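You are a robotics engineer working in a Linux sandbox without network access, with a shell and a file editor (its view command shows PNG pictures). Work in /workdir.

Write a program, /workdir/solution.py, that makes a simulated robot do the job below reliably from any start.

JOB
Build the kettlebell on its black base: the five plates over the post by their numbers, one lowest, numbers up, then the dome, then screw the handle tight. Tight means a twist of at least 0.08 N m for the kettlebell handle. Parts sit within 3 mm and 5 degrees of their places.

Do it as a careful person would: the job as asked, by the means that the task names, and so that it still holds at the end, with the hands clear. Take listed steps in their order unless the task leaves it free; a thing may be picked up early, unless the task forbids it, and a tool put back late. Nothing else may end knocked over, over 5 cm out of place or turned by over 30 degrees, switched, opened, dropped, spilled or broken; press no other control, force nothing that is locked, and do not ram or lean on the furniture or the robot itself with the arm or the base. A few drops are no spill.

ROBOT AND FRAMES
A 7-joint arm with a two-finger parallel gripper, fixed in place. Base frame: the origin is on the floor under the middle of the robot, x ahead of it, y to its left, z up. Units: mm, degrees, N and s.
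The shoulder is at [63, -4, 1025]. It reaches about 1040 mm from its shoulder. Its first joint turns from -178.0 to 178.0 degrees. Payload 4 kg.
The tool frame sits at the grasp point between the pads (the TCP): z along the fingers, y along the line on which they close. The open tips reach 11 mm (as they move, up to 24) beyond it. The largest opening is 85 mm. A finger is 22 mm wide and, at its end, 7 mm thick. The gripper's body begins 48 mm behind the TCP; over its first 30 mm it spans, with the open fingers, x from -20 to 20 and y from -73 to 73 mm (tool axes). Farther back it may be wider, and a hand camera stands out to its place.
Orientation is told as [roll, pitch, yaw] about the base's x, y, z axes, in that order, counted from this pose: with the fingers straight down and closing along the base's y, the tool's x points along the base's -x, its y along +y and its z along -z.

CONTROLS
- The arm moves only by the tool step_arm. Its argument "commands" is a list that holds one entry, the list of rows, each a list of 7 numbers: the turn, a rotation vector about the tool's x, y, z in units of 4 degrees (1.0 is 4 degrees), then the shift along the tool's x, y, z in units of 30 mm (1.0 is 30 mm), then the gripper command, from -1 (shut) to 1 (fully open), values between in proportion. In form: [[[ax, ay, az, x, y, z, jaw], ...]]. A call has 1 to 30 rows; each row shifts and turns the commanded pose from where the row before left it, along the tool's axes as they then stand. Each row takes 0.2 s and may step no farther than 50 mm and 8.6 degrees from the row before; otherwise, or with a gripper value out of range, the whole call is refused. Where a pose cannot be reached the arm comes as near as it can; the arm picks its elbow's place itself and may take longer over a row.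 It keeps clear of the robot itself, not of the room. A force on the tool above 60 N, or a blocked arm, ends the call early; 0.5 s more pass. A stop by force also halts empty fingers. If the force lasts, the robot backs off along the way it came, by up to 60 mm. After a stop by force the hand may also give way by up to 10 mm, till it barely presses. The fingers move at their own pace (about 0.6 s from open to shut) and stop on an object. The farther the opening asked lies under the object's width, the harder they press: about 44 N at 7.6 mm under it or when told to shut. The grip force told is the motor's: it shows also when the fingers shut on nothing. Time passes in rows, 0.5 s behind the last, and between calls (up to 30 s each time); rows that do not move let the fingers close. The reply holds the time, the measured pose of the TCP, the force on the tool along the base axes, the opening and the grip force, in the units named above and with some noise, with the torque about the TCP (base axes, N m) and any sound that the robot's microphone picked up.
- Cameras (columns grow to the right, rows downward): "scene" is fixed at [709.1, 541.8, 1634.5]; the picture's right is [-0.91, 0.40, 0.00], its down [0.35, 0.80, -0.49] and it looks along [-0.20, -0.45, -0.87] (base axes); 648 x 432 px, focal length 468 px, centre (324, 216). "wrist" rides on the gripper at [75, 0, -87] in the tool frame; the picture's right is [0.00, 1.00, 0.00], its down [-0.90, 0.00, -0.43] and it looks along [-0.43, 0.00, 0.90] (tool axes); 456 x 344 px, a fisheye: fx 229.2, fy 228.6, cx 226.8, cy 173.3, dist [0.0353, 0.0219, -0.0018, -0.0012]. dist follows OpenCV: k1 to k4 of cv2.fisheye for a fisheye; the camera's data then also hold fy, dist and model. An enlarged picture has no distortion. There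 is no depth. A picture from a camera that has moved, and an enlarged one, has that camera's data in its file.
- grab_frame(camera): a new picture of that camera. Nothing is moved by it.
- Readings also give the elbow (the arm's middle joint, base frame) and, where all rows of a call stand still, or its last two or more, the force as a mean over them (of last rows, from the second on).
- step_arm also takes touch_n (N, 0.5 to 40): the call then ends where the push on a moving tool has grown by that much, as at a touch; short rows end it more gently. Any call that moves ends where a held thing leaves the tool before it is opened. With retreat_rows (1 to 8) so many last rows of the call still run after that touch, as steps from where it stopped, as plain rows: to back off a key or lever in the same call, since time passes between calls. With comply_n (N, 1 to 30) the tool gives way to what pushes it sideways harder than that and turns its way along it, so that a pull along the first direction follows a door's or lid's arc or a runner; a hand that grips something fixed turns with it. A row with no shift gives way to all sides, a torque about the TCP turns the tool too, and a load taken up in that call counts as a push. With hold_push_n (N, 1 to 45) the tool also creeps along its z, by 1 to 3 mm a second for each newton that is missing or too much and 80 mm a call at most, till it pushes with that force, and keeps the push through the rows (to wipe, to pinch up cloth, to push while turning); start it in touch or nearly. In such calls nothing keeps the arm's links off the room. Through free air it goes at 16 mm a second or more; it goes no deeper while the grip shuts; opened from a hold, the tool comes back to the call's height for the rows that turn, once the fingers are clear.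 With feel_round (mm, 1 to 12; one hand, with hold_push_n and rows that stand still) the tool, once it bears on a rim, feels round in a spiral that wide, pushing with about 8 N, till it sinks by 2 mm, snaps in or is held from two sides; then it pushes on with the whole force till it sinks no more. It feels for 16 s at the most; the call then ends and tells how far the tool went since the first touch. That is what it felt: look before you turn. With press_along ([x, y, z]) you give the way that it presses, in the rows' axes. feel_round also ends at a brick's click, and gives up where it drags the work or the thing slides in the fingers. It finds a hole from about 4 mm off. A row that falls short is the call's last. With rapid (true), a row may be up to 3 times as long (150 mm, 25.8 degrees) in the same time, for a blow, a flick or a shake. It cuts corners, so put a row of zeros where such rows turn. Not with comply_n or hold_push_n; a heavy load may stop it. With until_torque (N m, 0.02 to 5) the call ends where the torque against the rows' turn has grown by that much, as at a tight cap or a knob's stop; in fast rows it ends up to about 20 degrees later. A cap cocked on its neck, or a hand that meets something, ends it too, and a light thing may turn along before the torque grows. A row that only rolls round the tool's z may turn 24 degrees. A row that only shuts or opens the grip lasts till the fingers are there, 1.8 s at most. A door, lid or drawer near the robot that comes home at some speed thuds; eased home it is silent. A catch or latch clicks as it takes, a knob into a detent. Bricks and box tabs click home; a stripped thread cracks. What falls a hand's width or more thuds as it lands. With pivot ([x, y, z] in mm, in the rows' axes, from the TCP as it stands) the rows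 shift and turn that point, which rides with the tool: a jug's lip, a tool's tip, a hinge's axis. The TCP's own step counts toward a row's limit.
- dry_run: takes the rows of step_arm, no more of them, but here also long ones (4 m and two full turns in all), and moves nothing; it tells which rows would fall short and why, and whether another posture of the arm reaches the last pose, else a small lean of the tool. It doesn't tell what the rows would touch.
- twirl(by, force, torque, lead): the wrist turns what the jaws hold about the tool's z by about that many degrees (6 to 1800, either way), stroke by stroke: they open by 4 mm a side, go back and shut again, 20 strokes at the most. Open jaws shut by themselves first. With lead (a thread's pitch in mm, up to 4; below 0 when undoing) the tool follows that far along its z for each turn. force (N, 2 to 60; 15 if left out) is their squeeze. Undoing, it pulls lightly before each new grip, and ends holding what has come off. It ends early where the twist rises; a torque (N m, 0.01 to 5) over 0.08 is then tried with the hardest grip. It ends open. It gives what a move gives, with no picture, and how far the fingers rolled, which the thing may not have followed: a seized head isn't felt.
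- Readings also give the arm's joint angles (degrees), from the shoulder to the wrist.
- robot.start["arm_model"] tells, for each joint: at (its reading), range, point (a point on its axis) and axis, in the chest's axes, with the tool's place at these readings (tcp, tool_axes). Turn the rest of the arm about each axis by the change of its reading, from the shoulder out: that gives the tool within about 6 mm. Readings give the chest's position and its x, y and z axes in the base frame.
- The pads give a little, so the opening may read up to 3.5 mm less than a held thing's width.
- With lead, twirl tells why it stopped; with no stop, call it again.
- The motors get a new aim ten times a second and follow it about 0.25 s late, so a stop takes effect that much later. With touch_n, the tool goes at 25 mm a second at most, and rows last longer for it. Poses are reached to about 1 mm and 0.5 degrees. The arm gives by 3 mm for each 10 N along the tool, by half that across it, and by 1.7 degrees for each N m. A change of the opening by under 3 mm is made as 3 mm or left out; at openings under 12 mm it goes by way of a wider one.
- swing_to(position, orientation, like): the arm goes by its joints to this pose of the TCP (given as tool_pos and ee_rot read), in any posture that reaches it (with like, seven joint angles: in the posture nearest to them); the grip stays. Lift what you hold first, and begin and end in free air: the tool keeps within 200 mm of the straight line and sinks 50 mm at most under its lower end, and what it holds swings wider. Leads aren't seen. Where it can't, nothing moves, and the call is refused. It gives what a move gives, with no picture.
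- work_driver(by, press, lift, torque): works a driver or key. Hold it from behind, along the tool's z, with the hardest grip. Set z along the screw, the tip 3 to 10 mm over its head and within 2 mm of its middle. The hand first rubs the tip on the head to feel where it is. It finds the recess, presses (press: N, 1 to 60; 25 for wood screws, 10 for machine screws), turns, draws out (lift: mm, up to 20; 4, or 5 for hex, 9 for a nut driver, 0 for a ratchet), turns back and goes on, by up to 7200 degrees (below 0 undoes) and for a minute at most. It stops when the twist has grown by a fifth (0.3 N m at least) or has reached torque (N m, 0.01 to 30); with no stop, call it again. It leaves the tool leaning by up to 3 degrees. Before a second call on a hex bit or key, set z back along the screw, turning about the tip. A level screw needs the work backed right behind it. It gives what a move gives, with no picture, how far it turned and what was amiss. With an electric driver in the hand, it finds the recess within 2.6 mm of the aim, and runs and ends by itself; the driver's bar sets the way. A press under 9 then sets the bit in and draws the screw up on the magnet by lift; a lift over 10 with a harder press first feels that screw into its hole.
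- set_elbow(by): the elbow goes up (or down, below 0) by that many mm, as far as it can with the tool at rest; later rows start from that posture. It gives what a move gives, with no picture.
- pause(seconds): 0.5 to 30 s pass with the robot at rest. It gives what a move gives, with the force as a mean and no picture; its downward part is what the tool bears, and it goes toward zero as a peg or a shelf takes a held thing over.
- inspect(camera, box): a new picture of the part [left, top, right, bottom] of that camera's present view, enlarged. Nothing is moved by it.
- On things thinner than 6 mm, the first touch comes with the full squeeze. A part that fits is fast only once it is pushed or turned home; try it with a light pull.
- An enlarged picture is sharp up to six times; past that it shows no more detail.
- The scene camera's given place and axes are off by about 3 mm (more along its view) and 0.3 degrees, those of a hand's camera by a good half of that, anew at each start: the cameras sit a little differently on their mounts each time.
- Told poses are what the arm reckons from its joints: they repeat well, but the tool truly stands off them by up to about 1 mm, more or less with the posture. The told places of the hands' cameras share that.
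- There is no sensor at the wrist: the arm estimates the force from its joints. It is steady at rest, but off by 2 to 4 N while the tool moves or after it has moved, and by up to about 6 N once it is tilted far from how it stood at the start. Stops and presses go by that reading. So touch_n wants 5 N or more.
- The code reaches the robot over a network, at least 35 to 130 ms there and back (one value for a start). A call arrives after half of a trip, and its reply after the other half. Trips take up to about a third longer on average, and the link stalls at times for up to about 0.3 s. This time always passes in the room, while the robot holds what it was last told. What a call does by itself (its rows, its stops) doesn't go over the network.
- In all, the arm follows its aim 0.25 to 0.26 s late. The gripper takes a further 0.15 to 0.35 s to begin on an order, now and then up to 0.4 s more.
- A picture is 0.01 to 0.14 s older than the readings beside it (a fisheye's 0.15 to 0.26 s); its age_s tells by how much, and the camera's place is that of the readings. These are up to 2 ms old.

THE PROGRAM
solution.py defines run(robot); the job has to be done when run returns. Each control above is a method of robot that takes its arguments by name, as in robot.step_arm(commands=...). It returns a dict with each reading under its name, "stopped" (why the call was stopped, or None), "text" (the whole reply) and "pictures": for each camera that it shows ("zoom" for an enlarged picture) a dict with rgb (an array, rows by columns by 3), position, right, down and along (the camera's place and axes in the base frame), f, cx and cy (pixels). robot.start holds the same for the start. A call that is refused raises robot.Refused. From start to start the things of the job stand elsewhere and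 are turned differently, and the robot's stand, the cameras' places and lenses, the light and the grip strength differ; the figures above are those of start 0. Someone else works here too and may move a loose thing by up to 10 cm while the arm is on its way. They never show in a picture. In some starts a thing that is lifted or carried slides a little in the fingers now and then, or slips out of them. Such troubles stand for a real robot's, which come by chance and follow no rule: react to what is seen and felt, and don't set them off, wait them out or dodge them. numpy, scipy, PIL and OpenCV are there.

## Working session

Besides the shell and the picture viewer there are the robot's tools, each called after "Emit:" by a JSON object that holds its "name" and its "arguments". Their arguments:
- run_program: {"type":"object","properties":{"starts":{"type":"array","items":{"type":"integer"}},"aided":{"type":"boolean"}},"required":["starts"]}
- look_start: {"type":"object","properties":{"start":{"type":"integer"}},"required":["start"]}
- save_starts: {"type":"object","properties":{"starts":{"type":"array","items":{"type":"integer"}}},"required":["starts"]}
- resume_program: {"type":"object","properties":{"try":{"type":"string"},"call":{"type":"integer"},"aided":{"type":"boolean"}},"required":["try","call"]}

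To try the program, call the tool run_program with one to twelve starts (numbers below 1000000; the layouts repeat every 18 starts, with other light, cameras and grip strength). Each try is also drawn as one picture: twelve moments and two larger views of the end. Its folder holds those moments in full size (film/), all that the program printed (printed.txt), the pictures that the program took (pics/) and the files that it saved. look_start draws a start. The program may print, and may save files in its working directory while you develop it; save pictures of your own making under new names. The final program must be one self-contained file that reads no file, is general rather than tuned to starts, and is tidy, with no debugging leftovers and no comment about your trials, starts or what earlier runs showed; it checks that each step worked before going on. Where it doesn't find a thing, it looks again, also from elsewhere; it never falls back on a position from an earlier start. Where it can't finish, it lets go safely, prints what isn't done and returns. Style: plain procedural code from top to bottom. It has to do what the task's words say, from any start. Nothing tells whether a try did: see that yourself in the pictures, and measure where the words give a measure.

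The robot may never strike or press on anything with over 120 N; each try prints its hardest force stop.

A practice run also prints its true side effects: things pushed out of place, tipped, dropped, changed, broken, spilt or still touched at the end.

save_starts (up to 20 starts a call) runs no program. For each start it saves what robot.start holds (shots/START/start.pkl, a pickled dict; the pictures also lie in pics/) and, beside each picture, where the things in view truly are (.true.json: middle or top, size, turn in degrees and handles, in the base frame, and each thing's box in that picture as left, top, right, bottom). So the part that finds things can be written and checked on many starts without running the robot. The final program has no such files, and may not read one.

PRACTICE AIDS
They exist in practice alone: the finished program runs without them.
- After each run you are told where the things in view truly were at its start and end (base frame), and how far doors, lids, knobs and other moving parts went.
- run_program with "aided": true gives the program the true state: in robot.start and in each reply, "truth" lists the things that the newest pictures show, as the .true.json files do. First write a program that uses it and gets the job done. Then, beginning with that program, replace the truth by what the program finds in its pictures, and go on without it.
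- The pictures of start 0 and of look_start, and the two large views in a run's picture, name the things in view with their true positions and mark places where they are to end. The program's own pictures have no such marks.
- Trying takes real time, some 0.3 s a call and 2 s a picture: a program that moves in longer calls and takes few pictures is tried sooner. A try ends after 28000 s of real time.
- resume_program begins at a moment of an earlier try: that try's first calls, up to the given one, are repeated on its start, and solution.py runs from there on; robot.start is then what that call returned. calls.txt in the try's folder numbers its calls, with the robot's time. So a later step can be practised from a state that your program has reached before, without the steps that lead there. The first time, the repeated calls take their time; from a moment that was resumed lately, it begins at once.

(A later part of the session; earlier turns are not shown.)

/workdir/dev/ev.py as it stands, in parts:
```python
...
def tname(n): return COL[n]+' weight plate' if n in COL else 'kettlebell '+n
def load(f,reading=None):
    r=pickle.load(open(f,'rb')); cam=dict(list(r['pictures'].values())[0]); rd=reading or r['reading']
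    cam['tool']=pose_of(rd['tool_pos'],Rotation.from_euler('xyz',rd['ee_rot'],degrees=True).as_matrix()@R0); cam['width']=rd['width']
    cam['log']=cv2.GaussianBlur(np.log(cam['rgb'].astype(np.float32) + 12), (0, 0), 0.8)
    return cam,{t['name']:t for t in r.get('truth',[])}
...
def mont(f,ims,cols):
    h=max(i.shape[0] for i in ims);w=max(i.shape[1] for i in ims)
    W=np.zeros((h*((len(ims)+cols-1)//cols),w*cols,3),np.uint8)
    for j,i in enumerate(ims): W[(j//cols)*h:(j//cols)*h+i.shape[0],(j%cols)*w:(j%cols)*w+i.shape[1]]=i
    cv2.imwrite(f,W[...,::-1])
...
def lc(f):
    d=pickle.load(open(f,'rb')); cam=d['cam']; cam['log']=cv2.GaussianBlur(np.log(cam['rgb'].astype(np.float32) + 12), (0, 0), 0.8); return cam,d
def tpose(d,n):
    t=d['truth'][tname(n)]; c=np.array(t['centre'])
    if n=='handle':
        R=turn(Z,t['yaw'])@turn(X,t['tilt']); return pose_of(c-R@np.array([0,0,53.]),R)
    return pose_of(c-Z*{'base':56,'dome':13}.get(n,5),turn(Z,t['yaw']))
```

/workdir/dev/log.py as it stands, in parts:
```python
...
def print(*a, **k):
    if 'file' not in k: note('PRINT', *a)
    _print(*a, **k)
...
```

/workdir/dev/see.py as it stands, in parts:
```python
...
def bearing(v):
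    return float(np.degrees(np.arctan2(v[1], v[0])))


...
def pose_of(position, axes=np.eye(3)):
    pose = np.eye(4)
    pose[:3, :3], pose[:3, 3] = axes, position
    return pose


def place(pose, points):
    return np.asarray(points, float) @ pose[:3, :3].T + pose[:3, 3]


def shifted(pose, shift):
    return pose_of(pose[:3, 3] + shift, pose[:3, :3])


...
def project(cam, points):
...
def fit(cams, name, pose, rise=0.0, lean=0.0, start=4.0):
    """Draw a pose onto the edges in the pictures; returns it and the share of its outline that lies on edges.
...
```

```bash
cd /workdir && cat runs/014_start37/notes.txt | grep -v " tip \| free \| close " | cut -c1-170; ls runs/014_start37 | grep -v pkl
```

```text
  9.9 #2 search 1 False 0.82 [ 451. -105.  766.]
  9.9 #2 search 2 False 0.0 None
  9.9 #2 search 3 False 0.67 [ 458. -271.  765.]
  9.9 #2 search 4 False 0.78 [602. 242. 765.]
  9.9 #2 search 5 False 0.69 [439.  91. 766.]
  9.9 #2 search base False 0.85 [638.  78. 765.]
  9.9 #2 search dome False 0.8 [ 606. -141.  765.]
  9.9 #3 lead [ 616. -232.  776.] False 0.85
 20.4 #5 search 2 False 0.46 [397. 262. 765.]
 25.5 #7 search 2 False 0.82 [396. 263. 766.]
 30.9 #8 look 1 25 0.94 (array([ 450.4, -104.5,  765.6]), 0)
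 37.4 #9 look 1 25 0.94 (array([ 452.3, -104.8,  765.6]), 0)
 41.4 #10 look 1 25 0.94 (array([ 451.2, -105.6,  765.3]), 0)
 41.4 #10 calibrate [ 451.5 -104.5   -1.1   -1.1    1.5] [-0.1 -0.1 -0.   0.1 -0.1 -0.1 -0.   0.2  0.1]
 44.1 #11 look base 25 1.0 (array([638.4,  77.9, 764.9]), 0)
 44.1 #11 stack base [638.3  77.9 759.5] 760.0 [638.6  77.9 873. ]
 46.9 #12 look 1 25 0.89 (array([ 451.4, -104.2,  765.1]), 0)
 54.5 #13 touch 1 -0.3
 55.8 #13 grip 1 34.0 [ 0.2 -0.8  1.7]
 59.2 #13 PRINT stack plate 1: the part slipped out of the fingers
 64.2 #15 search 1 False 0.83 [ 460. -108.  765.]
 67.6 #16 look 1 25 0.9 (array([ 459.8, -109.2,  764.8]), 1)
 75.3 #17 touch 1 -0.6
 76.7 #17 grip 1 34.0 [0.1 0.3 1.8]
 86.9 #18 held 1 0.95 [ 0.1 -0.8  0.4] [ 0.3 -1.   0.2]
 86.9 #18 aim [638.6  78.4 873. ] [ 0.4 -0.2 11.7] 1.2
 97.5 #18 down -1.2 [-1.1, -3.5, -3.5]
101.3 #19 look 1 25 0.9 (array([638.1,  78.3, 786.9]), 0)
101.3 #19 stack 1 [638.1  78.3 781.8] 782.0 [638.4  78.5 873. ]
104.2 #20 look 2 25 0.89 (array([395.3, 264. , 765.3]), 0)
111.8 #21 touch 2 -0.8
113.7 #21 grip 2 34.0 [-0.4 -0.6  1.2]
119.0 #21 PRINT stack plate 2: the part slipped out of the fingers
124.8 #23 search 2 False 0.75 [508. 182. 765.]
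128.8 #24 look 2 25 0.94 (array([507.1, 183.4, 764. ]), 5)
136.3 #25 touch 2 -0.6
138.1 #25 grip 2 34.0 [0.5 0.5 1.4]
147.8 #26 held 2 0.97 [-0.1 -0.8  0.5] [ 0.3 -0.9  0.6]
149.0 #27 held 2 0.97 [ 0.1 -0.1  0.4] [-0.2  0.1 -0.1]
149.0 #27 aim [638.6  78.3 873. ] [0.  0.7 7.9] 0.3
150.3 #27 PRINT stack plate 2: the part slipped out of the fingers
156.2 #29 search 2 False 0.0 None
160.7 #31 search 2 False 0.65 [638.  77. 797.]
165.3 #32 look 2 25 0.92 (array([638.5,  78.9, 796.9]), 0)
165.3 #32 stack 2 [638.4  78.9 791.4] 792.0 [638.1  78.2 873. ]
168.6 #33 look 3 25 0.84 (array([ 457.9, -269.6,  764.9]), 0)
177.8 #34 touch 3 -0.4
179.7 #34 grip 3 34.0 [ 0.6 -0.2  2.6]
182.6 #34 PRINT stack plate 3: the part slipped out of the fingers
189.2 #36 search 3 False 0.68 [ 465. -266.  764.]
193.4 #37 look 3 25 0.88 (array([ 464.9, -267.2,  765.4]), 3)
199.9 #38 touch 3 -0.6
201.5 #38 grip 3 34.0 [ 0.6 -0.6  1.8]
212.7 #39 held 3 0.98 [ 0.2 -1.3  0.7] [ 0.2 -0.6 -0.1]
212.7 #39 aim [638.1  78.4 873. ] [ 0.1  0.2 11.7] 0.4
222.6 #39 down -1.0 [1.2, -0.3, -1.3]
226.2 #40 look 3 25 0.91 (array([638.4,  77.9, 806.7]), 0)
226.2 #40 stack 3 [638.2  77.8 801. ] 802.0 [638.7  78.3 873. ]
228.7 #41 look 4 25 0.9 (array([601.5, 243.9, 764.8]), 0)
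237.0 #42 touch 4 -0.4
238.4 #42 grip 4 34.0 [-0.4 -0.4  2.4]
244.0 #42 PRINT stack plate 4: the part slipped out of the fingers
249.8 #44 search 4 False 0.0 None
254.1 #46 search 4 False 0.0 None
259.3 #48 search 4 False 0.0 None
263.5 #50 search 4 False 0.7 [641. 199. 765.]
268.1 #51 look 4 25 0.92 (array([640.5, 200.5, 764.8]), 4)
275.7 #52 touch 4 -0.5
277.5 #52 grip 4 34.0 [ 0.4 -0.6  1.7]
284.5 #53 held 4 0.99 [ 0.9 -0.6  1.1] [ 0.  -1.   0.3]
284.5 #53 aim [638.5  78.3 873. ] [ 1.4  0.7 11.5] 0.9
292.3 #53 down -0.8 [-0.4, 0.0, -3.2]
295.9 #54 look 4 25 0.92 (array([638.6,  78.1, 816.9]), 0)
295.9 #54 stack 4 [638.5  78.1 811.5] 812.0 [638.5  78.6 873. ]
298.3 #55 look 5 25 0.87 (array([438.9,  92.5, 764.9]), 0)
306.5 #56 touch 5 -0.9
307.9 #56 grip 5 34.0 [ 0.1 -0.3  1.6]
315.2 #57 held 5 0.98 [-0.2 -0.7  0.3] [-0.2 -1.2  1.1]
315.2 #57 aim [638.5  78.6 873. ] [ 0.1  0.8 11.5] 0.9
323.1 #57 down -0.7 [-0.2, -2.7, 0.8]
326.9 #58 look 5 25 0.88 (array([638.3,  78.9, 827. ]), 0)
326.9 #58 stack 5 [638.5  79.  822.6] 822.0 [638.5  78.2 873. ]
329.7 #59 look dome 25 0.9 (array([ 605.4, -138.6,  765. ]), 0)
339.2 #60 touch dome -1.3
341.1 #60 grip dome 41.6 [ 0.7 -0.2  2.9]
349.6 #61 held dome 0.99 [ 0.8 -0.9 -0.3] [-0.8 -0.8  1.2]
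349.6 #61 aim [638.5  79.5 873. ] [ 0.2 -0.2 12.6] 0.6
355.4 #61 down 0.9 [1.2, -4.0, -2.7]
358.9 #62 look dome 25 0.76 (array([638.2,  79.1, 837. ]), 0)
358.9 #62 stack dome [638.2  79.1 832. ] 832.0 [638.5  78.3 873. ]
361.8 #63 look handle 25 0.88 (array([ 616.7, -229.9,  775.8]), 98)
369.6 #64 touch handle 0.4
371.0 #64 grip handle 21.2 [ 0.2 -0.   2.2]
382.8 #64 set down handle -0.8
389.2 #65 look handle 25 0.91 (array([ 470.3, -102.5,  775.9]), 98)
396.2 #66 touch handle 0.1
397.6 #66 grip handle 20.8 [ 0.2 -1.   1.2]
399.1 #66 upend -1.0 [57, 57, 57]
405.4 #67 held handle 0.9 [-1.  -0.8  1. ] [0.3 0.6 0.5]
410.7 #67 set down handle -0.5
427.0 #68 look dome 25 0.8 (array([638.4,  79.1, 837.2]), 0)
427.0 #68 stack dome [638.4  79.1 832.2] 832.0 [638.6  78.4 873. ]
430.3 #69 look handle 25 0.86 (array([ 469.6, -106. ,  809.5]), 0)
439.2 #70 touch handle 0.2
440.6 #70 grip handle 20.8 [-0.2 -0.5  1.7]
454.2 #71 over post 0.93 [-2.2  1.6  0. ] 0.94 [0.4 1. ]
457.1 #71 on post [0.7 0.5 7.5] [-0.2, -1.1, -1.0]
462.9 #71 felt [ 2.7 -0.2  0.3] [0.6, -0.7, -1.4]
462.9 #71 PRINT start the handle on its thread: the handle did not go onto the post
477.4 #71 set down handle 8.0
485.9 #72 look dome 25 0.85 (array([638.2,  78.7, 837.2]), 0)
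485.9 #72 stack dome [638.2  78.7 832.2] 832.0 [638.5  78.4 873. ]
489.2 #73 look handle 25 0.85 (array([ 470.2, -105.8,  809.6]), 0)
496.3 #74 touch handle -0.1
497.8 #74 grip handle 20.8 [-0.2 -0.2  1.5]
511.4 #75 over post 0.92 [-0.6  1.5  0. ] 0.94 [0.7 0.6]
514.2 #75 on post [ 0.4 -0.9 -8.1] [1.3, -3.4, -1.7]
527.5 #75 first stroke False [ 1.   0.5 -9.5] [4.8, -7.4, 6.9]
529.4 #75 pull [-2.9  1.1  0.7] [5.4, -5.4, -14.2]
540.8 #76 on the post 0.85 [ 0.  -0.2  9.8] [0.  0.2 5.1] -0.3
560.7 #76 stroke -0.3 [-2.4, -2.5, 0.7] [0.12, 0.03, -0.01] 20.4
582.0 #76 stroke -0.3 [-3.4, -3.0, 2.4] [0.3, -0.15, -0.07] 20.4
602.7 #76 stroke -0.0 [-0.4, -3.7, 0.1] [-0.03, 0.3, 0.02] 20.4
623.5 #76 stroke -0.4 [-0.6, -3.7, 1.3] [0.18, -0.19, -0.05] 20.8
646.2 #76 stroke -0.0 [-2.6, -1.2, 1.1] [0.08, -0.29, -0.07] 20.4
665.6 #76 stroke -0.2 [-0.7, -4.6, 2.6] [0.02, 0.29, 0.04] 20.8
685.5 #76 stroke -0.3 [0.7, -2.6, 1.7] [0.12, 0.2, 0.02] 20.8
702.6 #76 stop 111.6 [0.09, 0.03, -0.41] 20.8
703.5 #76 back 118.1 [0.28, 0.24, -0.18] 20.8
704.8 #76 again True 115.8 [0.28, 0.17, -0.16] 20.8
712.8 #77 on the post 0.91 [ 0.  -0.2 16.6] [ 0.1  0.1 -1.7] -0.1
719.2 #77 PRINT The kettlebell is built.
calls.txt
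film
film.png
moves.txt
notes.txt
pics
printed.txt
solution.py
```

```bash
cd /workdir && for r in 012_start36 013_start39; do grep "left the tool" runs/$r/moves.txt | cut -c1-330; done; grep -A12 "over post" runs/014_start45/notes.txt | cut -c1-150 | head -40; grep "held\|set down" runs/014_start45/notes.txt runs/014_start39/notes.txt | cut -c1-150; python - <<'E'
import pickle,sys
sys.path.insert(0,'dev')
from ev import *
for f in ['runs/014_start37/c071.pkl','runs/014_start37/c075.pkl']:
    cam,d=lc(f); hp=cam['tool']@pose_of([-4,0,23])@d['held']['inside']; print(np.round(place(hp,53*Z),1), d['truth']['kettlebell handle'])
E
ls runs/014_start45/pics | head
```

```text
52.5 step_arm 7 {} [641.8, 30.4, 922.2] [0.3, 28.1, -174.9] F [-1.5, -0.3, 0.5] T [-0.3, -0.18, -0.09] w 0.0 28.1 [-12.0, 29.6, -20.6, 101.6, 24.5, 23.8, -18.8] stopped in row 5: the held thing left the tool; the commanded pose is now the measured one ['heard: thud']
93.2 step_arm 14 {} [569.5, 213.7, 922.5] [0.0, 24.1, 155.7] F [-0.3, 0.4, -0.5] T [0.01, 0.06, 0.41] w 0.0 20.4 [35.0, 31.1, 1.8, 93.8, 27.7, 45.2, -75.8] stopped in row 7: the held thing left the tool; the commanded pose is now the measured one ['heard: thud']
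441.8 #59 over post 0.91 [-2.   0.1  0.1] 0.89 [-0.5  0.6]
445.7 #59 on post [ 2.1 -0.1 -2.5] [4.2, 0.8, -0.5]
462.9 #59 felt [-5.2 -1.1 -2.2] [10.5, 1.2, 3.8]
462.9 #59 PRINT start the handle on its thread: the handle did not go onto the post
478.2 #59 set down handle 5.8
486.4 #60 look dome 25 0.79 (array([670.1,  27.1, 836.8]), 0)
486.4 #60 tip 0.92
486.4 #60 stack dome [670.1  27.1 831.8] 832.0 [669.4  26.9 873. ]
489.4 #61 look handle 25 0.87 (array([ 492.6, -256.4,  809.7]), 0)
491.4 #62 free handle 0.84 [ 492.5 -256.7  809. ] 0.2
491.4 #62 close handle 0.84 [ 492.6 -256.6  809.2]
498.8 #62 touch handle -1.2
500.2 #62 grip handle 20.7 [0.7 0.4 0.3]
509.8 #63 over post 0.89 [-1.4  0.4  0.1] 0.91 [1.3 0.8]
512.5 #63 on post [ 1.6  0.6 -7.9] [4.4, 1.5, -1.2]
522.7 #63 first stroke False [ 1.9  1.2 -9.5] [6.7, -3.6, 3.3]
524.6 #63 pull [-3.7  1.4  1. ] [7.0, -2.5, -13.9]
535.8 #64 on the post 0.84 [0.1 0.5 9.3] [-0.1 -0.5  5.7] -0.5
554.9 #64 stroke -0.2 [1.3, 2.9, 0.8] [-0.01, -0.03, 0.17] 20.7
578.7 #64 stroke -0.4 [0.5, 3.0, 0.1] [-0.06, 0.09, 0.02] 20.4
598.5 #64 stroke -0.4 [1.7, 2.8, 0.2] [-0.03, 0.06, 0.18] 20.7
619.2 #64 stroke 0.1 [0.6, 0.5, 0.0] [-0.07, 0.19, 0.15] 20.4
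641.0 #64 stroke 0.1 [-0.8, -0.3, 0.5] [-0.07, 0.08, 0.09] 20.7
663.0 #64 stroke 0.2 [0.8, 0.6, 0.1] [-0.12, 0.13, 0.14] 20.7
683.5 #64 stroke -0.1 [2.1, 2.3, -0.4] [0.05, -0.06, 0.17] 20.7
702.8 #64 stop 112.0 [0.06, 0.2, 0.06] 20.7
runs/014_start45/notes.txt: 58.8 #12 held 1 0.96 [-0.6  0.3  0.3] [-0.  -1.1  0.3]
runs/014_start45/notes.txt:127.3 #20 held 2 0.96 [-0.3  0.5  0.2] [-0.  -0.4  0.1]
runs/014_start45/notes.txt:131.6 #21 held 2 0.96 [-0.3  0.3 -0.2] [ 0.4 -0.2 -0.3]
runs/014_start45/notes.txt:143.8 #24 held 2 0.97 [-0.2 -0.5  0.1] [-0.4 -0.2  0.2]
runs/014_start45/notes.txt:146.1 #25 held 2 0.97 [ 0.5 -0.  -0. ] [-0.2  0.2 -0. ]
runs/014_start45/notes.txt:185.9 #29 held 3 0.96 [-0.7  0.7  0. ] [ 0.5 -0.3 -0.4]
runs/014_start45/notes.txt:227.2 #33 held 4 0.99 [-2.5  0.4  3.1] [ 0.3 -1.  -0.2]
runs/014_start45/notes.txt:282.1 #41 held 5 0.97 [-0.5  0.3  0.6] [-0.9 -0.4  1. ]
runs/014_start45/notes.txt:339.1 #49 held dome 0.98 [0.3 0.8 0.1] [ 0.  -0.9  1.1]
runs/014_start45/notes.txt:376.2 #52 set down handle -1.3
runs/014_start45/notes.txt:400.2 #55 held handle 0.92 [-1.2  1.1 -0.1] [-0.6  0.3 -0.6]
runs/014_start45/notes.txt:404.8 #55 set down handle -0.3
runs/014_start45/notes.txt:478.2 #59 set down handle 5.8
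runs/014_start39/notes.txt: 53.6 #10 held 1 0.97 [-0.2  0.1  0.2] [-0.2 -0.8  0.9]
runs/014_start39/notes.txt: 93.7 #14 held 2 0.96 [-0.7 -0.  -0.2] [ 0.2 -0.8  0.3]
runs/014_start39/notes.txt:130.2 #18 held 3 0.97 [-0.1  0.1  0.3] [ 0.  -0.9 -0.1]
runs/014_start39/notes.txt:213.3 #30 held 4 0.99 [-0.3 -0.2  0.4] [-0.2 -1.   0.3]
runs/014_start39/notes.txt:246.8 #34 held 5 0.99 [ 0.2 -0.3  0.6] [-0.1 -1.   0.5]
runs/014_start39/notes.txt:279.9 #38 held dome 0.99 [-0.3 -0.4 -0.3] [-0.6 -0.4  0.1]
runs/014_start39/notes.txt:313.9 #41 set down handle -1.1
runs/014_start39/notes.txt:337.9 #44 held handle 0.92 [-1.4 -0.3 -0. ] [ 0.2 -0.6  0.5]
runs/014_start39/notes.txt:342.6 #44 set down handle -0.9
[638.4  78.5 934. ] {'name': 'kettlebell handle', 'centre': [637.0, 79.0, 926.0], 'size': [125.0, 42.0, 106.0], 'yaw': -18.0, 'tilt': 2, 'foot_top_z': [871.0, 980.0]}
[638.2  79.  931.4] {'name': 'kettlebell handle', 'centre': [637.0, 79.0, 932.0], 'size': [125.0, 42.0, 106.0], 'yaw': -17.0, 'tilt': 1, 'foot_top_z': [879.0, 985.0]}
000_scene.json
000_scene.png
000_wrist.json
000_wrist.png
005_zoom.json
005_zoom.png
006_zoom.json
006_zoom.png
007_zoom.json
007_zoom.png
```

```bash
cd /workdir && python - <<'E'
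import sys
sys.path.insert(0,'dev')
from ev import *
ims=[]
for f in ['runs/014_start37/c002.pkl','runs/014_start45/c002.pkl','runs/014_start40/c002.pkl','runs/014_start37/c077.pkl']:
    cam,d=lc(f); p=tpose(d,'dome'); u,v=project(cam,place(p,13*Z)).astype(int)
    r=int(cam['f']*60/np.linalg.norm(p[:3,3]-cam['position']))
    im=cam['rgb'][max(0,v-r):v+r,max(0,u-r):u+r]; im=cv2.resize(im,(600,600),interpolation=cv2.INTER_CUBIC)
    ims.append((255*(im/255.)**0.45).astype(np.uint8))
mont('/tmp/m.png',ims,2)
E
```

```text
(no output)
```

View /tmp/m.png

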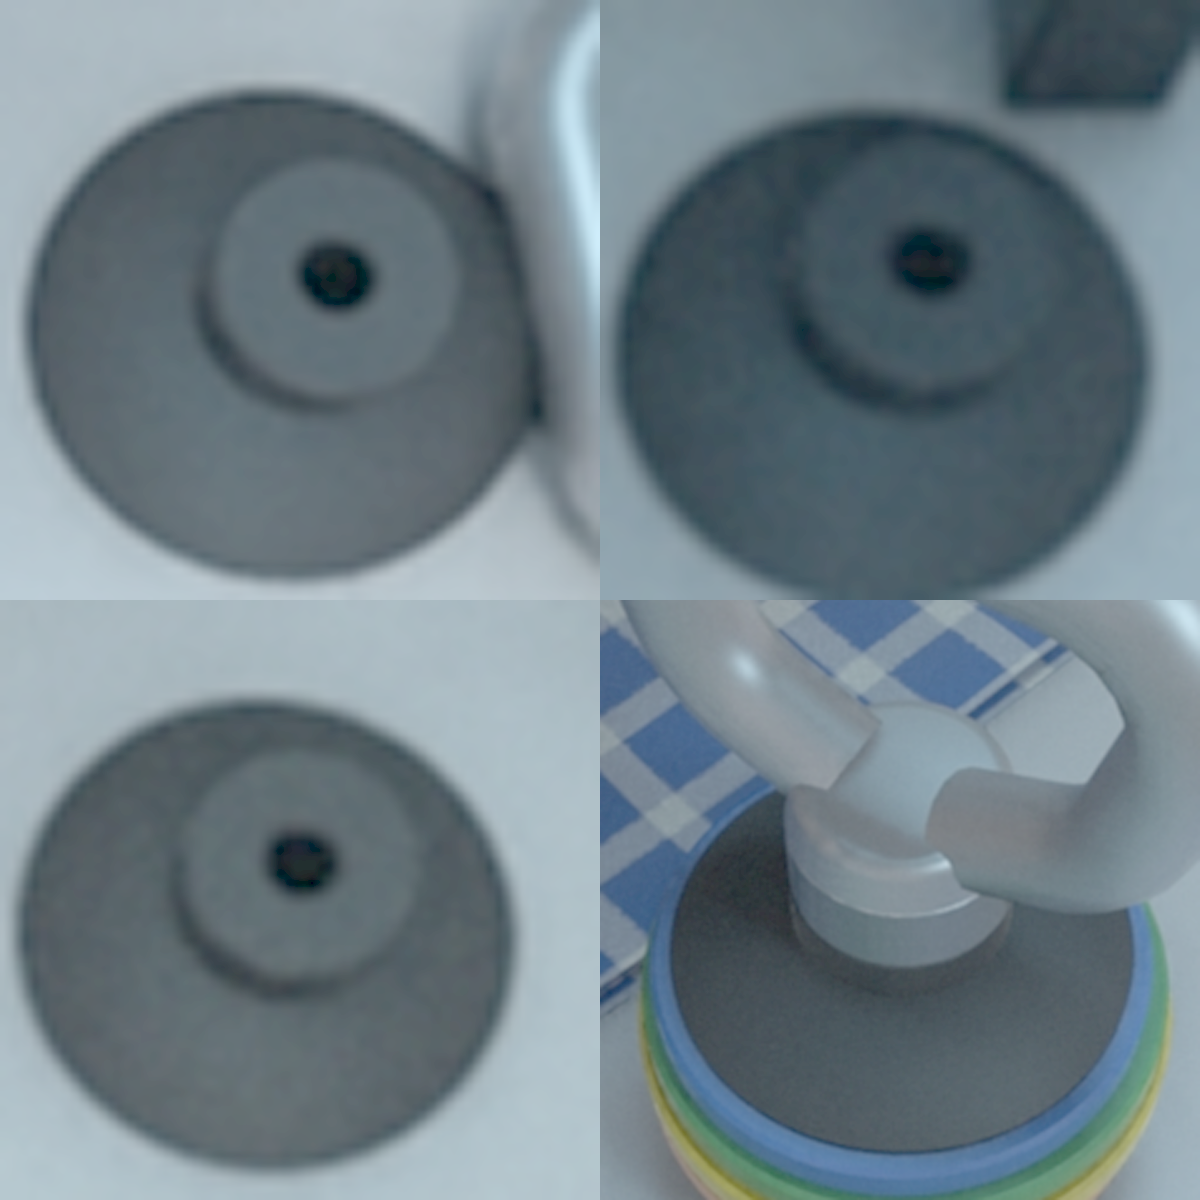

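```bash
cd /workdir && cat > /tmp/b3.py <<'E'
import sys,json,glob; sys.path.insert(0,'/workdir/dev')
from ev import *
s=pickle.load(open('/workdir/shots/0/start.pkl','rb')); am=s['arm_model']; print({k:v for k,v in am.items()})
for k in range(18):
    s=pickle.load(open(f'/workdir/shots/{k}/start.pkl','rb')); sh=np.array(s['chest position'])+[s['arm_model']['point'][0][0],0,0]
    T={}
    for f in glob.glob(f'/workdir/shots/{k}/pics/*.true.json'):
        j=json.load(open(f)); j=j if isinstance(j,list) else j.get('things',j)
        for t in j: T[t['name']]=t
    o=[]
    for n in (1,2,3,4,5):
        t=T.get(tname(n))
        if t: d=np.array(t['centre'])-sh; o.append('%d:%3d/%3d'%(n,np.hypot(*d[:2]),abs((t['yaw']+90-bearing(d)+90)%180-90)))
    print(k,sh,*o)
E
python /tmp/b3.py; grep "base" runs/014_start45/notes.txt | head -5;  grep -B8 -A25 "blind\|121\.\|127.3" runs/014_start45/notes.txt | cut -c1-140 | head -60
```

```text
{'at': [40.43, 13.37, 1.4, 78.6, -0.36, 87.99, 140.94], 'range': [[-175.0, 175.0], [-126.0, 126.0], [-175.0, 175.0], [2.0, 145.0], [-175.0, 175.0], [-117.0, 117.0], [-175.0, 175.0]], 'point': [[60.0, 0.0, -128.4], [63.5, -4.1, 0.0], [104.6, 22.6, 204.7], [137.7, 59.1, 409.3], [295.4, 195.3, 402.1], [377.5, 262.1, 398.5], [377.4, 262.4, 231.1]], 'axis': [[0.0, 0.0, 1.0], [-0.6485, 0.7612, 0.0], [-0.176, -0.1499, -0.9729], [-0.6302, 0.7764, -0.0057], [-0.7761, -0.6297, 0.0343], [-0.63, 0.7766, 0.0007], [-0.0001, -0.001, 1.0]], 'slides': [False, False, False, False, False, False, False], 'tcp': [377.4, 262.6, 89.0], 'tool_axes': [[-1.0, 0.0002, -0.0001], [0.0002, 1.0, 0.001], [0.0001, 0.001, -1.0]]}
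0 [  60.     0.  1024.8] 1:480/ 12 2:571/ 41 3:523/  8 4:697/ 23 5:593/ 73
1 [6.000e+01 2.000e-01 1.025e+03] 1:405/ 15 2:425/ 49 3:481/ 20 4:593/ 48 5:389/ 17
2 [ 6.0000e+01 -1.0000e-01  1.0248e+03] 1:494/ 14 2:588/ 36 3:492/ 38 4:705/ 70 5:521/  1
3 [  60.1    0.  1025. ] 1:458/ 10 2:533/ 86 3:496/ 43 4:657/ 51 5:416/ 25
4 [ 6.0000e+01 -1.0000e-01  1.0248e+03] 1:475/ 87 2:580/ 29 3:572/ 22 4:709/  2 5:516/ 75
5 [ 6.0100e+01 -1.0000e-01  1.0246e+03] 1:425/ 81 2:609/ 51 3:481/  2 4:681/ 77 5:496/ 63
6 [ 6.0100e+01 -1.0000e-01  1.0249e+03] 1:413/ 17 2:542/ 67 3:429/ 18 4:653/ 43 5:431/ 43
7 [6.0000e+01 1.0000e-01 1.0246e+03] 1:467/ 50 2:576/ 43 3:507/ 33 4:712/  0 5:508/ 53
8 [6.0000e+01 2.0000e-01 1.0248e+03] 1:442/ 47 2:552/ 28 3:472/ 59 4:676/ 88 5:446/ 87
9 [ 6.0000e+01 -2.0000e-01  1.0247e+03] 1:497/ 71 2:560/ 74 3:490/ 52 4:671/ 76 5:438/  5
10 [  60.     0.  1024.8] 1:457/ 15 2:612/ 85 3:470/ 68 4:720/ 21 5:479/ 28
11 [ 6.0100e+01 -1.0000e-01  1.0247e+03] 1:392/ 65 2:500/ 47 3:432/ 28 4:667/ 66 5:422/ 29
12 [5.9700e+01 1.0000e-01 1.0248e+03] 1:430/  5 2:523/ 29 3:402/ 82 4:648/ 46 5:452/ 55
13 [ 6.0100e+01 -1.0000e-01  1.0249e+03] 1:445/  4 2:578/ 26 3:530/ 70 4:697/ 31 5:514/ 26
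14 [ 5.9900e+01 -2.0000e-01  1.0249e+03] 1:490/  6 2:563/ 40 3:564/ 80 4:685/ 89 5:491/  5
15 [  60.     0.  1024.8] 1:474/  1 2:550/ 42 3:453/ 64 4:638/ 31 5:476/ 64
16 [5.980e+01 2.000e-01 1.025e+03] 1:455/ 55 2:581/ 70 3:441/ 34 4:708/  8 5:496/ 68
17 [  60.1    0.  1024.9] 1:490/ 42 2:649/ 57 3:489/ 13 4:754/ 36 5:552/ 14
 10.2 #2 search base False 0.91 [624.  81. 765.]
 35.0 #7 look base 25 0.0 None
 35.0 #8 look base 120 0.99 (array([669.9,  27.8, 764.9]), 0)
 37.2 #9 look base 25 1.0 (array([670.4,  27.5, 765.1]), 0)
 37.2 #9 stack base [670.4  27.4 760.3] 760.0 [669.9  27.2 873. ]
 90.5 #15 grip 2 33.9 [ 0.2 -0.3  1.6]
 93.4 #15 PRINT stack plate 2: the part slipped out of the fingers
103.0 #17 search 2 False 0.72 [529. 308. 764.]
109.4 #18 look 2 25 0.92 (array([527.7, 307.6, 765.6]), 5)
111.3 #19 free 2 0.94 [527.4 307.6 764.5] 0.9
111.3 #19 close 2 0.94 [527.3 307.7 764.5]
116.3 #19 touch 2 -0.6
117.7 #19 grip 2 33.9 [-0.2  0.1  1.7]
127.3 #20 held 2 0.96 [-0.3  0.5  0.2] [-0.  -0.4  0.1]
127.3 #20 tip 0.61
131.6 #21 held 2 0.96 [-0.3  0.3 -0.2] [ 0.4 -0.2 -0.3]
131.6 #21 tip 0.66
136.1 #23 search 1 False 0.69 [673.  28. 787.]
143.8 #24 held 2 0.97 [-0.2 -0.5  0.1] [-0.4 -0.2  0.2]
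143.8 #24 tip 0.79
143.8 #24 aim [669.3  28.  873. ] [ 3.4  1.1 11.8] 0.1
146.1 #25 held 2 0.97 [ 0.5 -0.  -0. ] [-0.2  0.2 -0. ]
146.1 #25 tip 0.72
146.1 #25 aim [669.8  27.3 873. ] [-0.3  0.7 12.2] 0.5
157.1 #25 down -0.7 [0.2, -0.4, -0.8]
161.0 #26 look 2 25 0.84 (array([670.9,  28. , 797. ]), 0)
161.0 #26 tip 0.88
161.0 #26 stack 2 [670.9  27.9 791.6] 792.0 [670.1  27.1 873. ]
165.6 #27 look 3 25 0.86 (array([ 480. , -251.5,  765.2]), 0)
167.4 #28 free 3 0.89 [ 480.1 -251.1  764.4] 0.5
167.4 #28 close 3 0.89 [ 480.2 -251.   764.5]
172.4 #28 touch 3 -0.5
174.0 #28 grip 3 33.9 [-1.1  0.7  1.6]
185.9 #29 held 3 0.96 [-0.7  0.7  0. ] [ 0.5 -0.3 -0.4]
185.9 #29 tip 0.9
185.9 #29 aim [669.6  26.9 873. ] [ 0.4 -0.6 11.3] 0.6
195.7 #29 down -0.8 [3.1, 0.0, 3.3]
200.5 #30 look 3 25 0.92 (array([669.4,  27.2, 806.7]), 0)
200.5 #30 tip 0.9
200.5 #30 stack 3 [669.3  27.2 801.4] 802.0 [669.8  26.7 873. ]
--
293.3 #42 tip 0.92
293.3 #42 stack 5 [669.7  27.8 824. ] 822.0 [669.9  27.3 873. ]
295.6 #43 look dome 25 0.99 (array([ 745.9, -119.2,  764.8]), 0)
297.4 #44 free dome 0.99 [ 745.6 -119.5  764.9] 0.7
297.4 #44 close dome 0.98 [ 745.5 -119.4  765. ]
304.6 #44 touch dome -1.2
306.0 #44 grip dome 40.8 [-0.5  0.1  2.1]
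308.9 #44 PRINT put on the dome: the part slipped out of the fingers
316.1 #46 search dome False 0.85 [ 751. -121.  764.]
320.2 #47 look dome 25 0.99 (array([ 750.6, -120.7,  764.3]), 1)
321.9 #48 free dome 0.99 [ 749.8 -120.5  764.9] 0.7
321.9 #48 close dome 0.98 [ 749.7 -120.4  765. ]
329.0 #48 touch dome -1.2
330.9 #48 grip dome 39.9 [-0.6  0.1  3.4]
339.1 #49 held dome 0.98 [0.3 0.8 0.1] [ 0.  -0.9  1.1]
339.1 #49 tip 0.83
339.1 #49 aim [669.4  27.  873. ] [ 1.2 -0.7 11.6] 0.7
347.3 #49 down 0.1 [2.6, 0.5, -3.6]
351.1 #50 look dome 25 0.75 (array([669. ,  27.5, 836.7]), 0)
351.1 #50 tip 0.93
351.1 #50 stack dome [669.   27.5 831.7] 832.0 [669.8  27.2 873. ]
354.5 #51 look handle 25 0.86 (array([ 643. , -250.8,  775.7]), 98)
356.6 #52 free handle 0.87 [ 643.1 -250.6  774.7] 97.5
356.6 #52 close handle 0.87 [ 642.9 -250.6  775.1]
```

```bash
cd /workdir && cat > /tmp/b2.py <<'E'
import sys,glob; sys.path.insert(0,'/workdir/dev')
from ev import *
for f in sorted(glob.glob('/workdir/runs/01[34]_*/c*.pkl')):
    d=pickle.load(open(f,'rb'))
    if d['who'] not in('start_thread','hold_handle_over_post'): continue
    cam,d=lc(f); t=d['truth']['kettlebell handle']
    hp=cam['tool']@pose_of([-4,0,23])@d['held']['inside']; print(f[14:],'truth-planned',np.round(np.array(t['centre'])-place(hp,53*Z),1),t['tilt'])
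    for dz in (0,-5,-10):
        p,s=fit([cam],'handle',shifted(hp,dz*Z),rise=8,lean=0.3,start=1.5); print('   ',dz,np.round(p[:3,3]-hp[:3,3],1),round(s,2))
E
python /tmp/b2.py; tail -22 runs/014_start40/notes.txt | cut -c1-150; grep "out of reach" runs/014_start40/moves.txt | cut -c1-420
```

```text
013_start36/c061.pkl truth-planned [ 0.8 -0.5  1.2] 0
    0 [ 0.7 -1.4  1.3] 0.92
    -5 [ 0.5 -1.2  0.8] 0.91
    -10 [-0.4  0.2 -8.5] 0.58
013_start46/c040.pkl truth-planned [-0.1  0.6  1.1] 0
    0 [-0.2 -0.9  4.4] 0.91
    -5 [ 0.2 -0.9  1.4] 0.9
    -10 [ 0.8 -0.9 -3.1] 0.86
014_start37/c071.pkl truth-planned [-1.4  0.5 -8. ] 2
    0 [-1.6  1.3 -0.8] 0.9
    -5 [-0.7  0.7 -7.7] 0.91
    -10 [-0.8  0.9 -9.6] 0.92
014_start37/c075.pkl truth-planned [-1.2 -0.   0.6] 1
    0 [-0.9  1.7  2.5] 0.92
    -5 [ 0.4  0.8 -9.4] 0.86
    -10 [  0.9   0.4 -14.4] 0.68
014_start39/c048.pkl truth-planned [-1.2 -0.4 -2.3] 1
    0 [-3.6 -1.1  4.9] 0.92
    -5 [-3.4 -1.   1.8] 0.94
    -10 [-3.1 -1.  -1. ] 0.92
014_start40/c041.pkl truth-planned [-0.2 -0.9  1.7] 0
    0 [ 0.9 -0.1  0.9] 0.9
    -5 [ 1.1 -0.2 -1.6] 0.89
    -10 [ 1.4 -0.4 -4.2] 0.89
014_start45/c059.pkl truth-planned [-1.1  0.8  1.8] 1
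    0 [-2.7  0.4  6.2] 0.93
    -5 [-2.5  0.3  4.3] 0.91
    -10 [-2.5  0.3  3. ] 0.88
014_start45/c063.pkl truth-planned [-0.3  0.4  0.4] 0
    0 [-2.1  0.7  4.9] 0.92
    -5 [-2.   0.7  3.8] 0.93
    -10 [-1.9  0.6  2. ] 0.9
318.3 #40 grip handle 20.7 [-0.4  0.3  1.5]
330.6 #41 over post 0.9 [ 1.  -0.2  0. ] 0.91 [-0.3  0.8]
333.0 #41 on post [-1.3  1.1 -8.9] [-4.7, -0.9, -1.7]
343.1 #41 first stroke False [ -0.2   0.8 -10.3] [0.1, -3.0, 4.3]
345.0 #41 pull [-1.4  0.2  0.2] [0.1, -4.0, -11.7]
355.9 #42 on the post 0.8 [-0.1 -0.2 10.1] [0.  0.2 5. ] -0.3
371.5 #42 stroke 101.3 [-1.5, 0.6, 2.3] [0.26, 0.19, -0.01] 20.5
383.7 #42 stroke 100.7 [5.3, 1.5, 1.7] [0.23, -0.05, 0.01] 20.5
387.0 #42 PRINT screw the handle tight: the arm fell short of a pose
406.7 #43 on the post 0.9 [-1.  -0.9  9.9] [ 0.2 -0.2  6.5] -0.1
421.8 #43 stroke -0.1 [-8.2, -0.9, 0.5] [0.14, -0.03, 0.05] 20.5
442.7 #43 stroke 0.4 [-7.4, 2.0, 1.3] [0.13, -0.15, 0.18] 20.5
464.0 #43 stroke 0.3 [-7.4, -1.5, 0.7] [0.2, -0.15, 0.02] 20.5
488.4 #43 stroke 0.0 [-4.4, -0.2, 0.9] [0.37, 0.06, 0.03] 20.5
512.7 #43 stroke -0.2 [-4.7, 0.8, 0.1] [0.26, 0.0, 0.14] 20.7
533.8 #43 stroke 0.1 [-6.3, -0.5, -0.3] [0.62, -0.07, 0.13] 20.7
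557.5 #43 stroke 0.1 [-5.8, 1.4, 1.2] [0.09, -0.02, -0.08] 20.7
578.1 #43 stop 110.2 [-0.03, -0.02, -0.34] 20.7
579.1 #43 back 116.4 [0.0, 0.27, -0.27] 20.7
580.1 #43 again True 115.5 [0.19, 0.39, -0.07] 20.7
587.8 #44 on the post 0.87 [-1.6 -0.5 16.6] [ 1.   1.1 -0.7] -0.3
595.0 #44 PRINT The kettlebell is built.
371.5 step_arm 30 {'until_torque': 0.3} [735.3, 73.9, 960.8] [-0.1, 0.0, 177.5] F [-1.5, 0.6, 2.3] T [0.26, 0.19, -0.01] w 20.5 34.1 [17.9, 69.0, 91.8, 23.6, 96.9, -109.9, -175.3] None ['out of reach, approached as far as the arm can: row 14 (row 14: joint 7 at its end (1 is at the shoulder); short by 1.0 mm and 6.0 degrees)']
376.2 step_arm 2 {} [732.1, 74.9, 1001.6] [-0.2, 2.4, 177.8] F [-0.2, -0.8, -0.2] T [0.23, 0.2, 0.16] w 49.7 0.1 [18.3, 67.2, 101.6, 23.2, 88.4, -113.0, -175.3] None ['out of reach, approached as far as the arm can: row 1 (row 1: joint 7 at its end (1 is at the shoulder); short by 6.0 mm and 1.0 degrees)']
377.1 step_arm 2 {} [732.2, 74.4, 1000.8] [-0.2, 2.3, 177.8] F [-0.8, -1.0, -0.3] T [0.24, -0.03, -0.09] w 49.7 0.0 [18.2, 66.7, 98.0, 23.2, 92.0, -112.2, -175.2] None ['out of reach, approached as far as the arm can: row 1 (row 1: joint 7 at its end (1 is at the shoulder); short by 8.0 mm and 2.0 degrees)']
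377.8 step_arm 2 {} [731.9, 73.9, 999.3] [0.0, 1.9, 177.8] F [0.0, -0.9, 1.5] T [0.25, 0.1, 0.07] w 49.7 0.1 [17.7, 66.8, 97.8, 22.1, 91.9, -112.5, -175.9] None ['out of reach, approached as far as the arm can: row 1 (row 1: joint 7 at its end (1 is at the shoulder); short by 7.0 mm and 2.0 degrees)']
378.5 step_arm 2 {} [731.8, 74.1, 998.3] [-0.1, 1.9, 177.8] F [0.6, -0.7, 1.0] T [0.2, 0.21, 0.04] w 49.7 0.0 [17.9, 66.9, 97.8, 22.5, 91.9, -112.4, -175.7] None ['out of reach, approached as far as the arm can: row 1 (row 1: joint 7 at its end (1 is at the shoulder); short by 6.0 mm and 2.0 degrees)']
379.3 step_arm 2 {} [731.9, 74.0, 998.2] [-0.1, 1.9, 177.8] F [0.6, -0.6, 1.2] T [0.18, 0.19, 0.03] w 49.7 0.0 [17.9, 66.9, 97.8, 22.5, 91.9, -112.4, -175.7] None ['out of reach, approached as far as the arm can: row 1 (row 1: joint 7 at its end (1 is at the shoulder); short by 6.0 mm and 2.0 degrees)']
383.7 step_arm 17 {'until_torque': 0.3} [736.0, 74.2, 959.1] [-0.1, 0.1, 176.9] F [5.3, 1.5, 1.7] T [0.23, -0.05, 0.01] w 20.5 34.5 [18.0, 70.1, 96.9, 23.8, 92.0, -110.9, -175.7] None ['out of reach, approached as far as the arm can: row 1 (row 1: joint 7 at its end (1 is at the shoulder); short by 1.0 mm and 5.0 degrees)']
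387.0 step_arm 5 {} [732.9, 72.5, 990.4] [-0.6, 1.8, 176.8] F [-0.3, -0.6, 0.4] T [0.06, -0.08, 0.19] w 49.7 0.1 [18.3, 67.4, 97.2, 24.4, 92.5, -111.7, -175.3] None ['out of reach, approached as far as the arm can: row 3 (row 3: joint 7 at its end (1 is at the shoulder); short by 5.0 mm and 0.0 degrees)']
```

```bash
cd /workdir && cat > /tmp/b4.py <<'E'
import sys,glob; sys.path.insert(0,'/workdir/dev')
from ev import *
ims=[]
for f in ['014_start45/c020','014_start45/c021','014_start45/c024','014_start45/c025','014_start37/c026','014_start37/c027','014_start45/c029','014_start45/c049']:
    cam,d=lc('/workdir/runs/'+f+'.pkl'); p=np.array([*d['truth']['kettlebell base']['centre'][:2],873.]) if 'kettlebell base' in d['truth'] else np.array([*d['known']['base'][:2,3],873.])
    p=np.array([*d['known']['base'][:2,3],873.])
    u,v=project(cam,p).astype(int); r=int(cam['f']*16/np.linalg.norm(p-cam['position']))
    im=cv2.resize(cam['rgb'][v-r:v+r,u-r:u+r],(300,300),interpolation=cv2.INTER_CUBIC); ims.append(im)
mont('/tmp/m.png',ims,4)
E
python /tmp/b4.py; grep -B2 -A6 "147.8" runs/014_start37/notes.txt;  awk '$1>=345 && $1<=372' runs/014_start40/moves.txt | cut -c1-250 | sed 's/F .*\] w /w /'
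```

```text
136.3 #25 touch 2 -0.6
138.1 #25 grip 2 34.0 [0.5 0.5 1.4]
147.8 #26 held 2 0.97 [-0.1 -0.8  0.5] [ 0.3 -0.9  0.6]
147.8 #26 tip 0.67
149.0 #27 held 2 0.97 [ 0.1 -0.1  0.4] [-0.2  0.1 -0.1]
149.0 #27 tip 0.79
149.0 #27 aim [638.6  78.3 873. ] [0.  0.7 7.9] 0.3
150.3 #27 PRINT stack plate 2: the part slipped out of the fingers
156.2 #29 search 2 False 0.0 None
160.7 #31 search 2 False 0.65 [638.  77. 797.]
345.0 step_arm 7 {'touch_n': 30} [734.6, 70.5, 961.9] [0.4, 0.0, 75.7] w 20.5 33.5 [6.6, 61.0, 4.5, 21.0, -4.0, 98.4, -109.3] None []
346.2 step_arm 3 {'touch_n': 30} [734.5, 70.6, 961.9] [0.2, 0.0, 75.7] w 20.5 33.6 [6.6, 60.7, 4.5, 21.8, -4.0, 97.7, -109.3] None []
348.1 step_arm 2 {} [734.5, 70.4, 961.9] [0.2, -0.1, 75.6] w 49.7 0.0 [6.5, 60.8, 4.5, 21.6, -4.1, 97.9, -109.3] None []
349.7 step_arm 5 {} [732.7, 74.6, 1002.4] [-1.7, -0.9, 76.1] w 49.7 0.1 [6.7, 58.7, 4.5, 18.7, -4.3, 100.7, -109.2] None []
350.6 step_arm 2 {} [732.6, 74.5, 1002.3] [-1.7, -0.9, 76.1] w 49.7 0.0 [6.7, 58.7, 4.5, 18.7, -4.3, 100.8, -109.2] None []
355.9 step_arm 21 {} [590.8, 89.0, 996.4] [-0.1, 55.0, 173.9] w 49.7 0.0 [79.1, 38.9, 84.6, 129.6, 55.3, -24.1, -87.0] None []
361.1 step_arm 19 {} [735.3, 71.7, 1002.4] [2.7, 0.9, -104.8] w 49.7 0.1 [14.9, 59.8, 53.4, 22.5, 133.6, -102.7, -101.2] None []
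362.9 step_arm 2 {} [736.6, 74.1, 994.5] [0.1, 0.1, -104.6] w 49.7 0.0 [7.5, 66.2, 51.1, 2.7, 129.7, -112.0, -109.9] None []
363.9 step_arm 2 {} [736.6, 73.2, 994.6] [0.1, 0.1, -104.6] w 49.7 0.1 [7.4, 66.2, 51.1, 2.4, 129.6, -112.1, -109.9] None []
365.9 step_arm 7 {'touch_n': 15} [737.3, 73.0, 961.1] [0.1, 0.0, -104.5] w 49.7 0.0 [14.5, 63.6, 54.1, 21.8, 132.0, -102.4, -101.1] None []
367.3 step_arm 2 {} [735.7, 73.5, 961.2] [-0.1, 0.0, -104.5] w 20.7 33.6 [14.7, 63.5, 54.1, 22.2, 132.0, -102.5, -101.0] None []
371.5 step_arm 30 {'until_torque': 0.3} [735.3, 73.9, 960.8] [-0.1, 0.0, 177.5] w 20.5 34.1 [17.9, 69.0, 91.8, 23.6, 96.9, -109.9, -175.3] None ['out of reach, approached as far as the arm can: row 14 (row 14:
```

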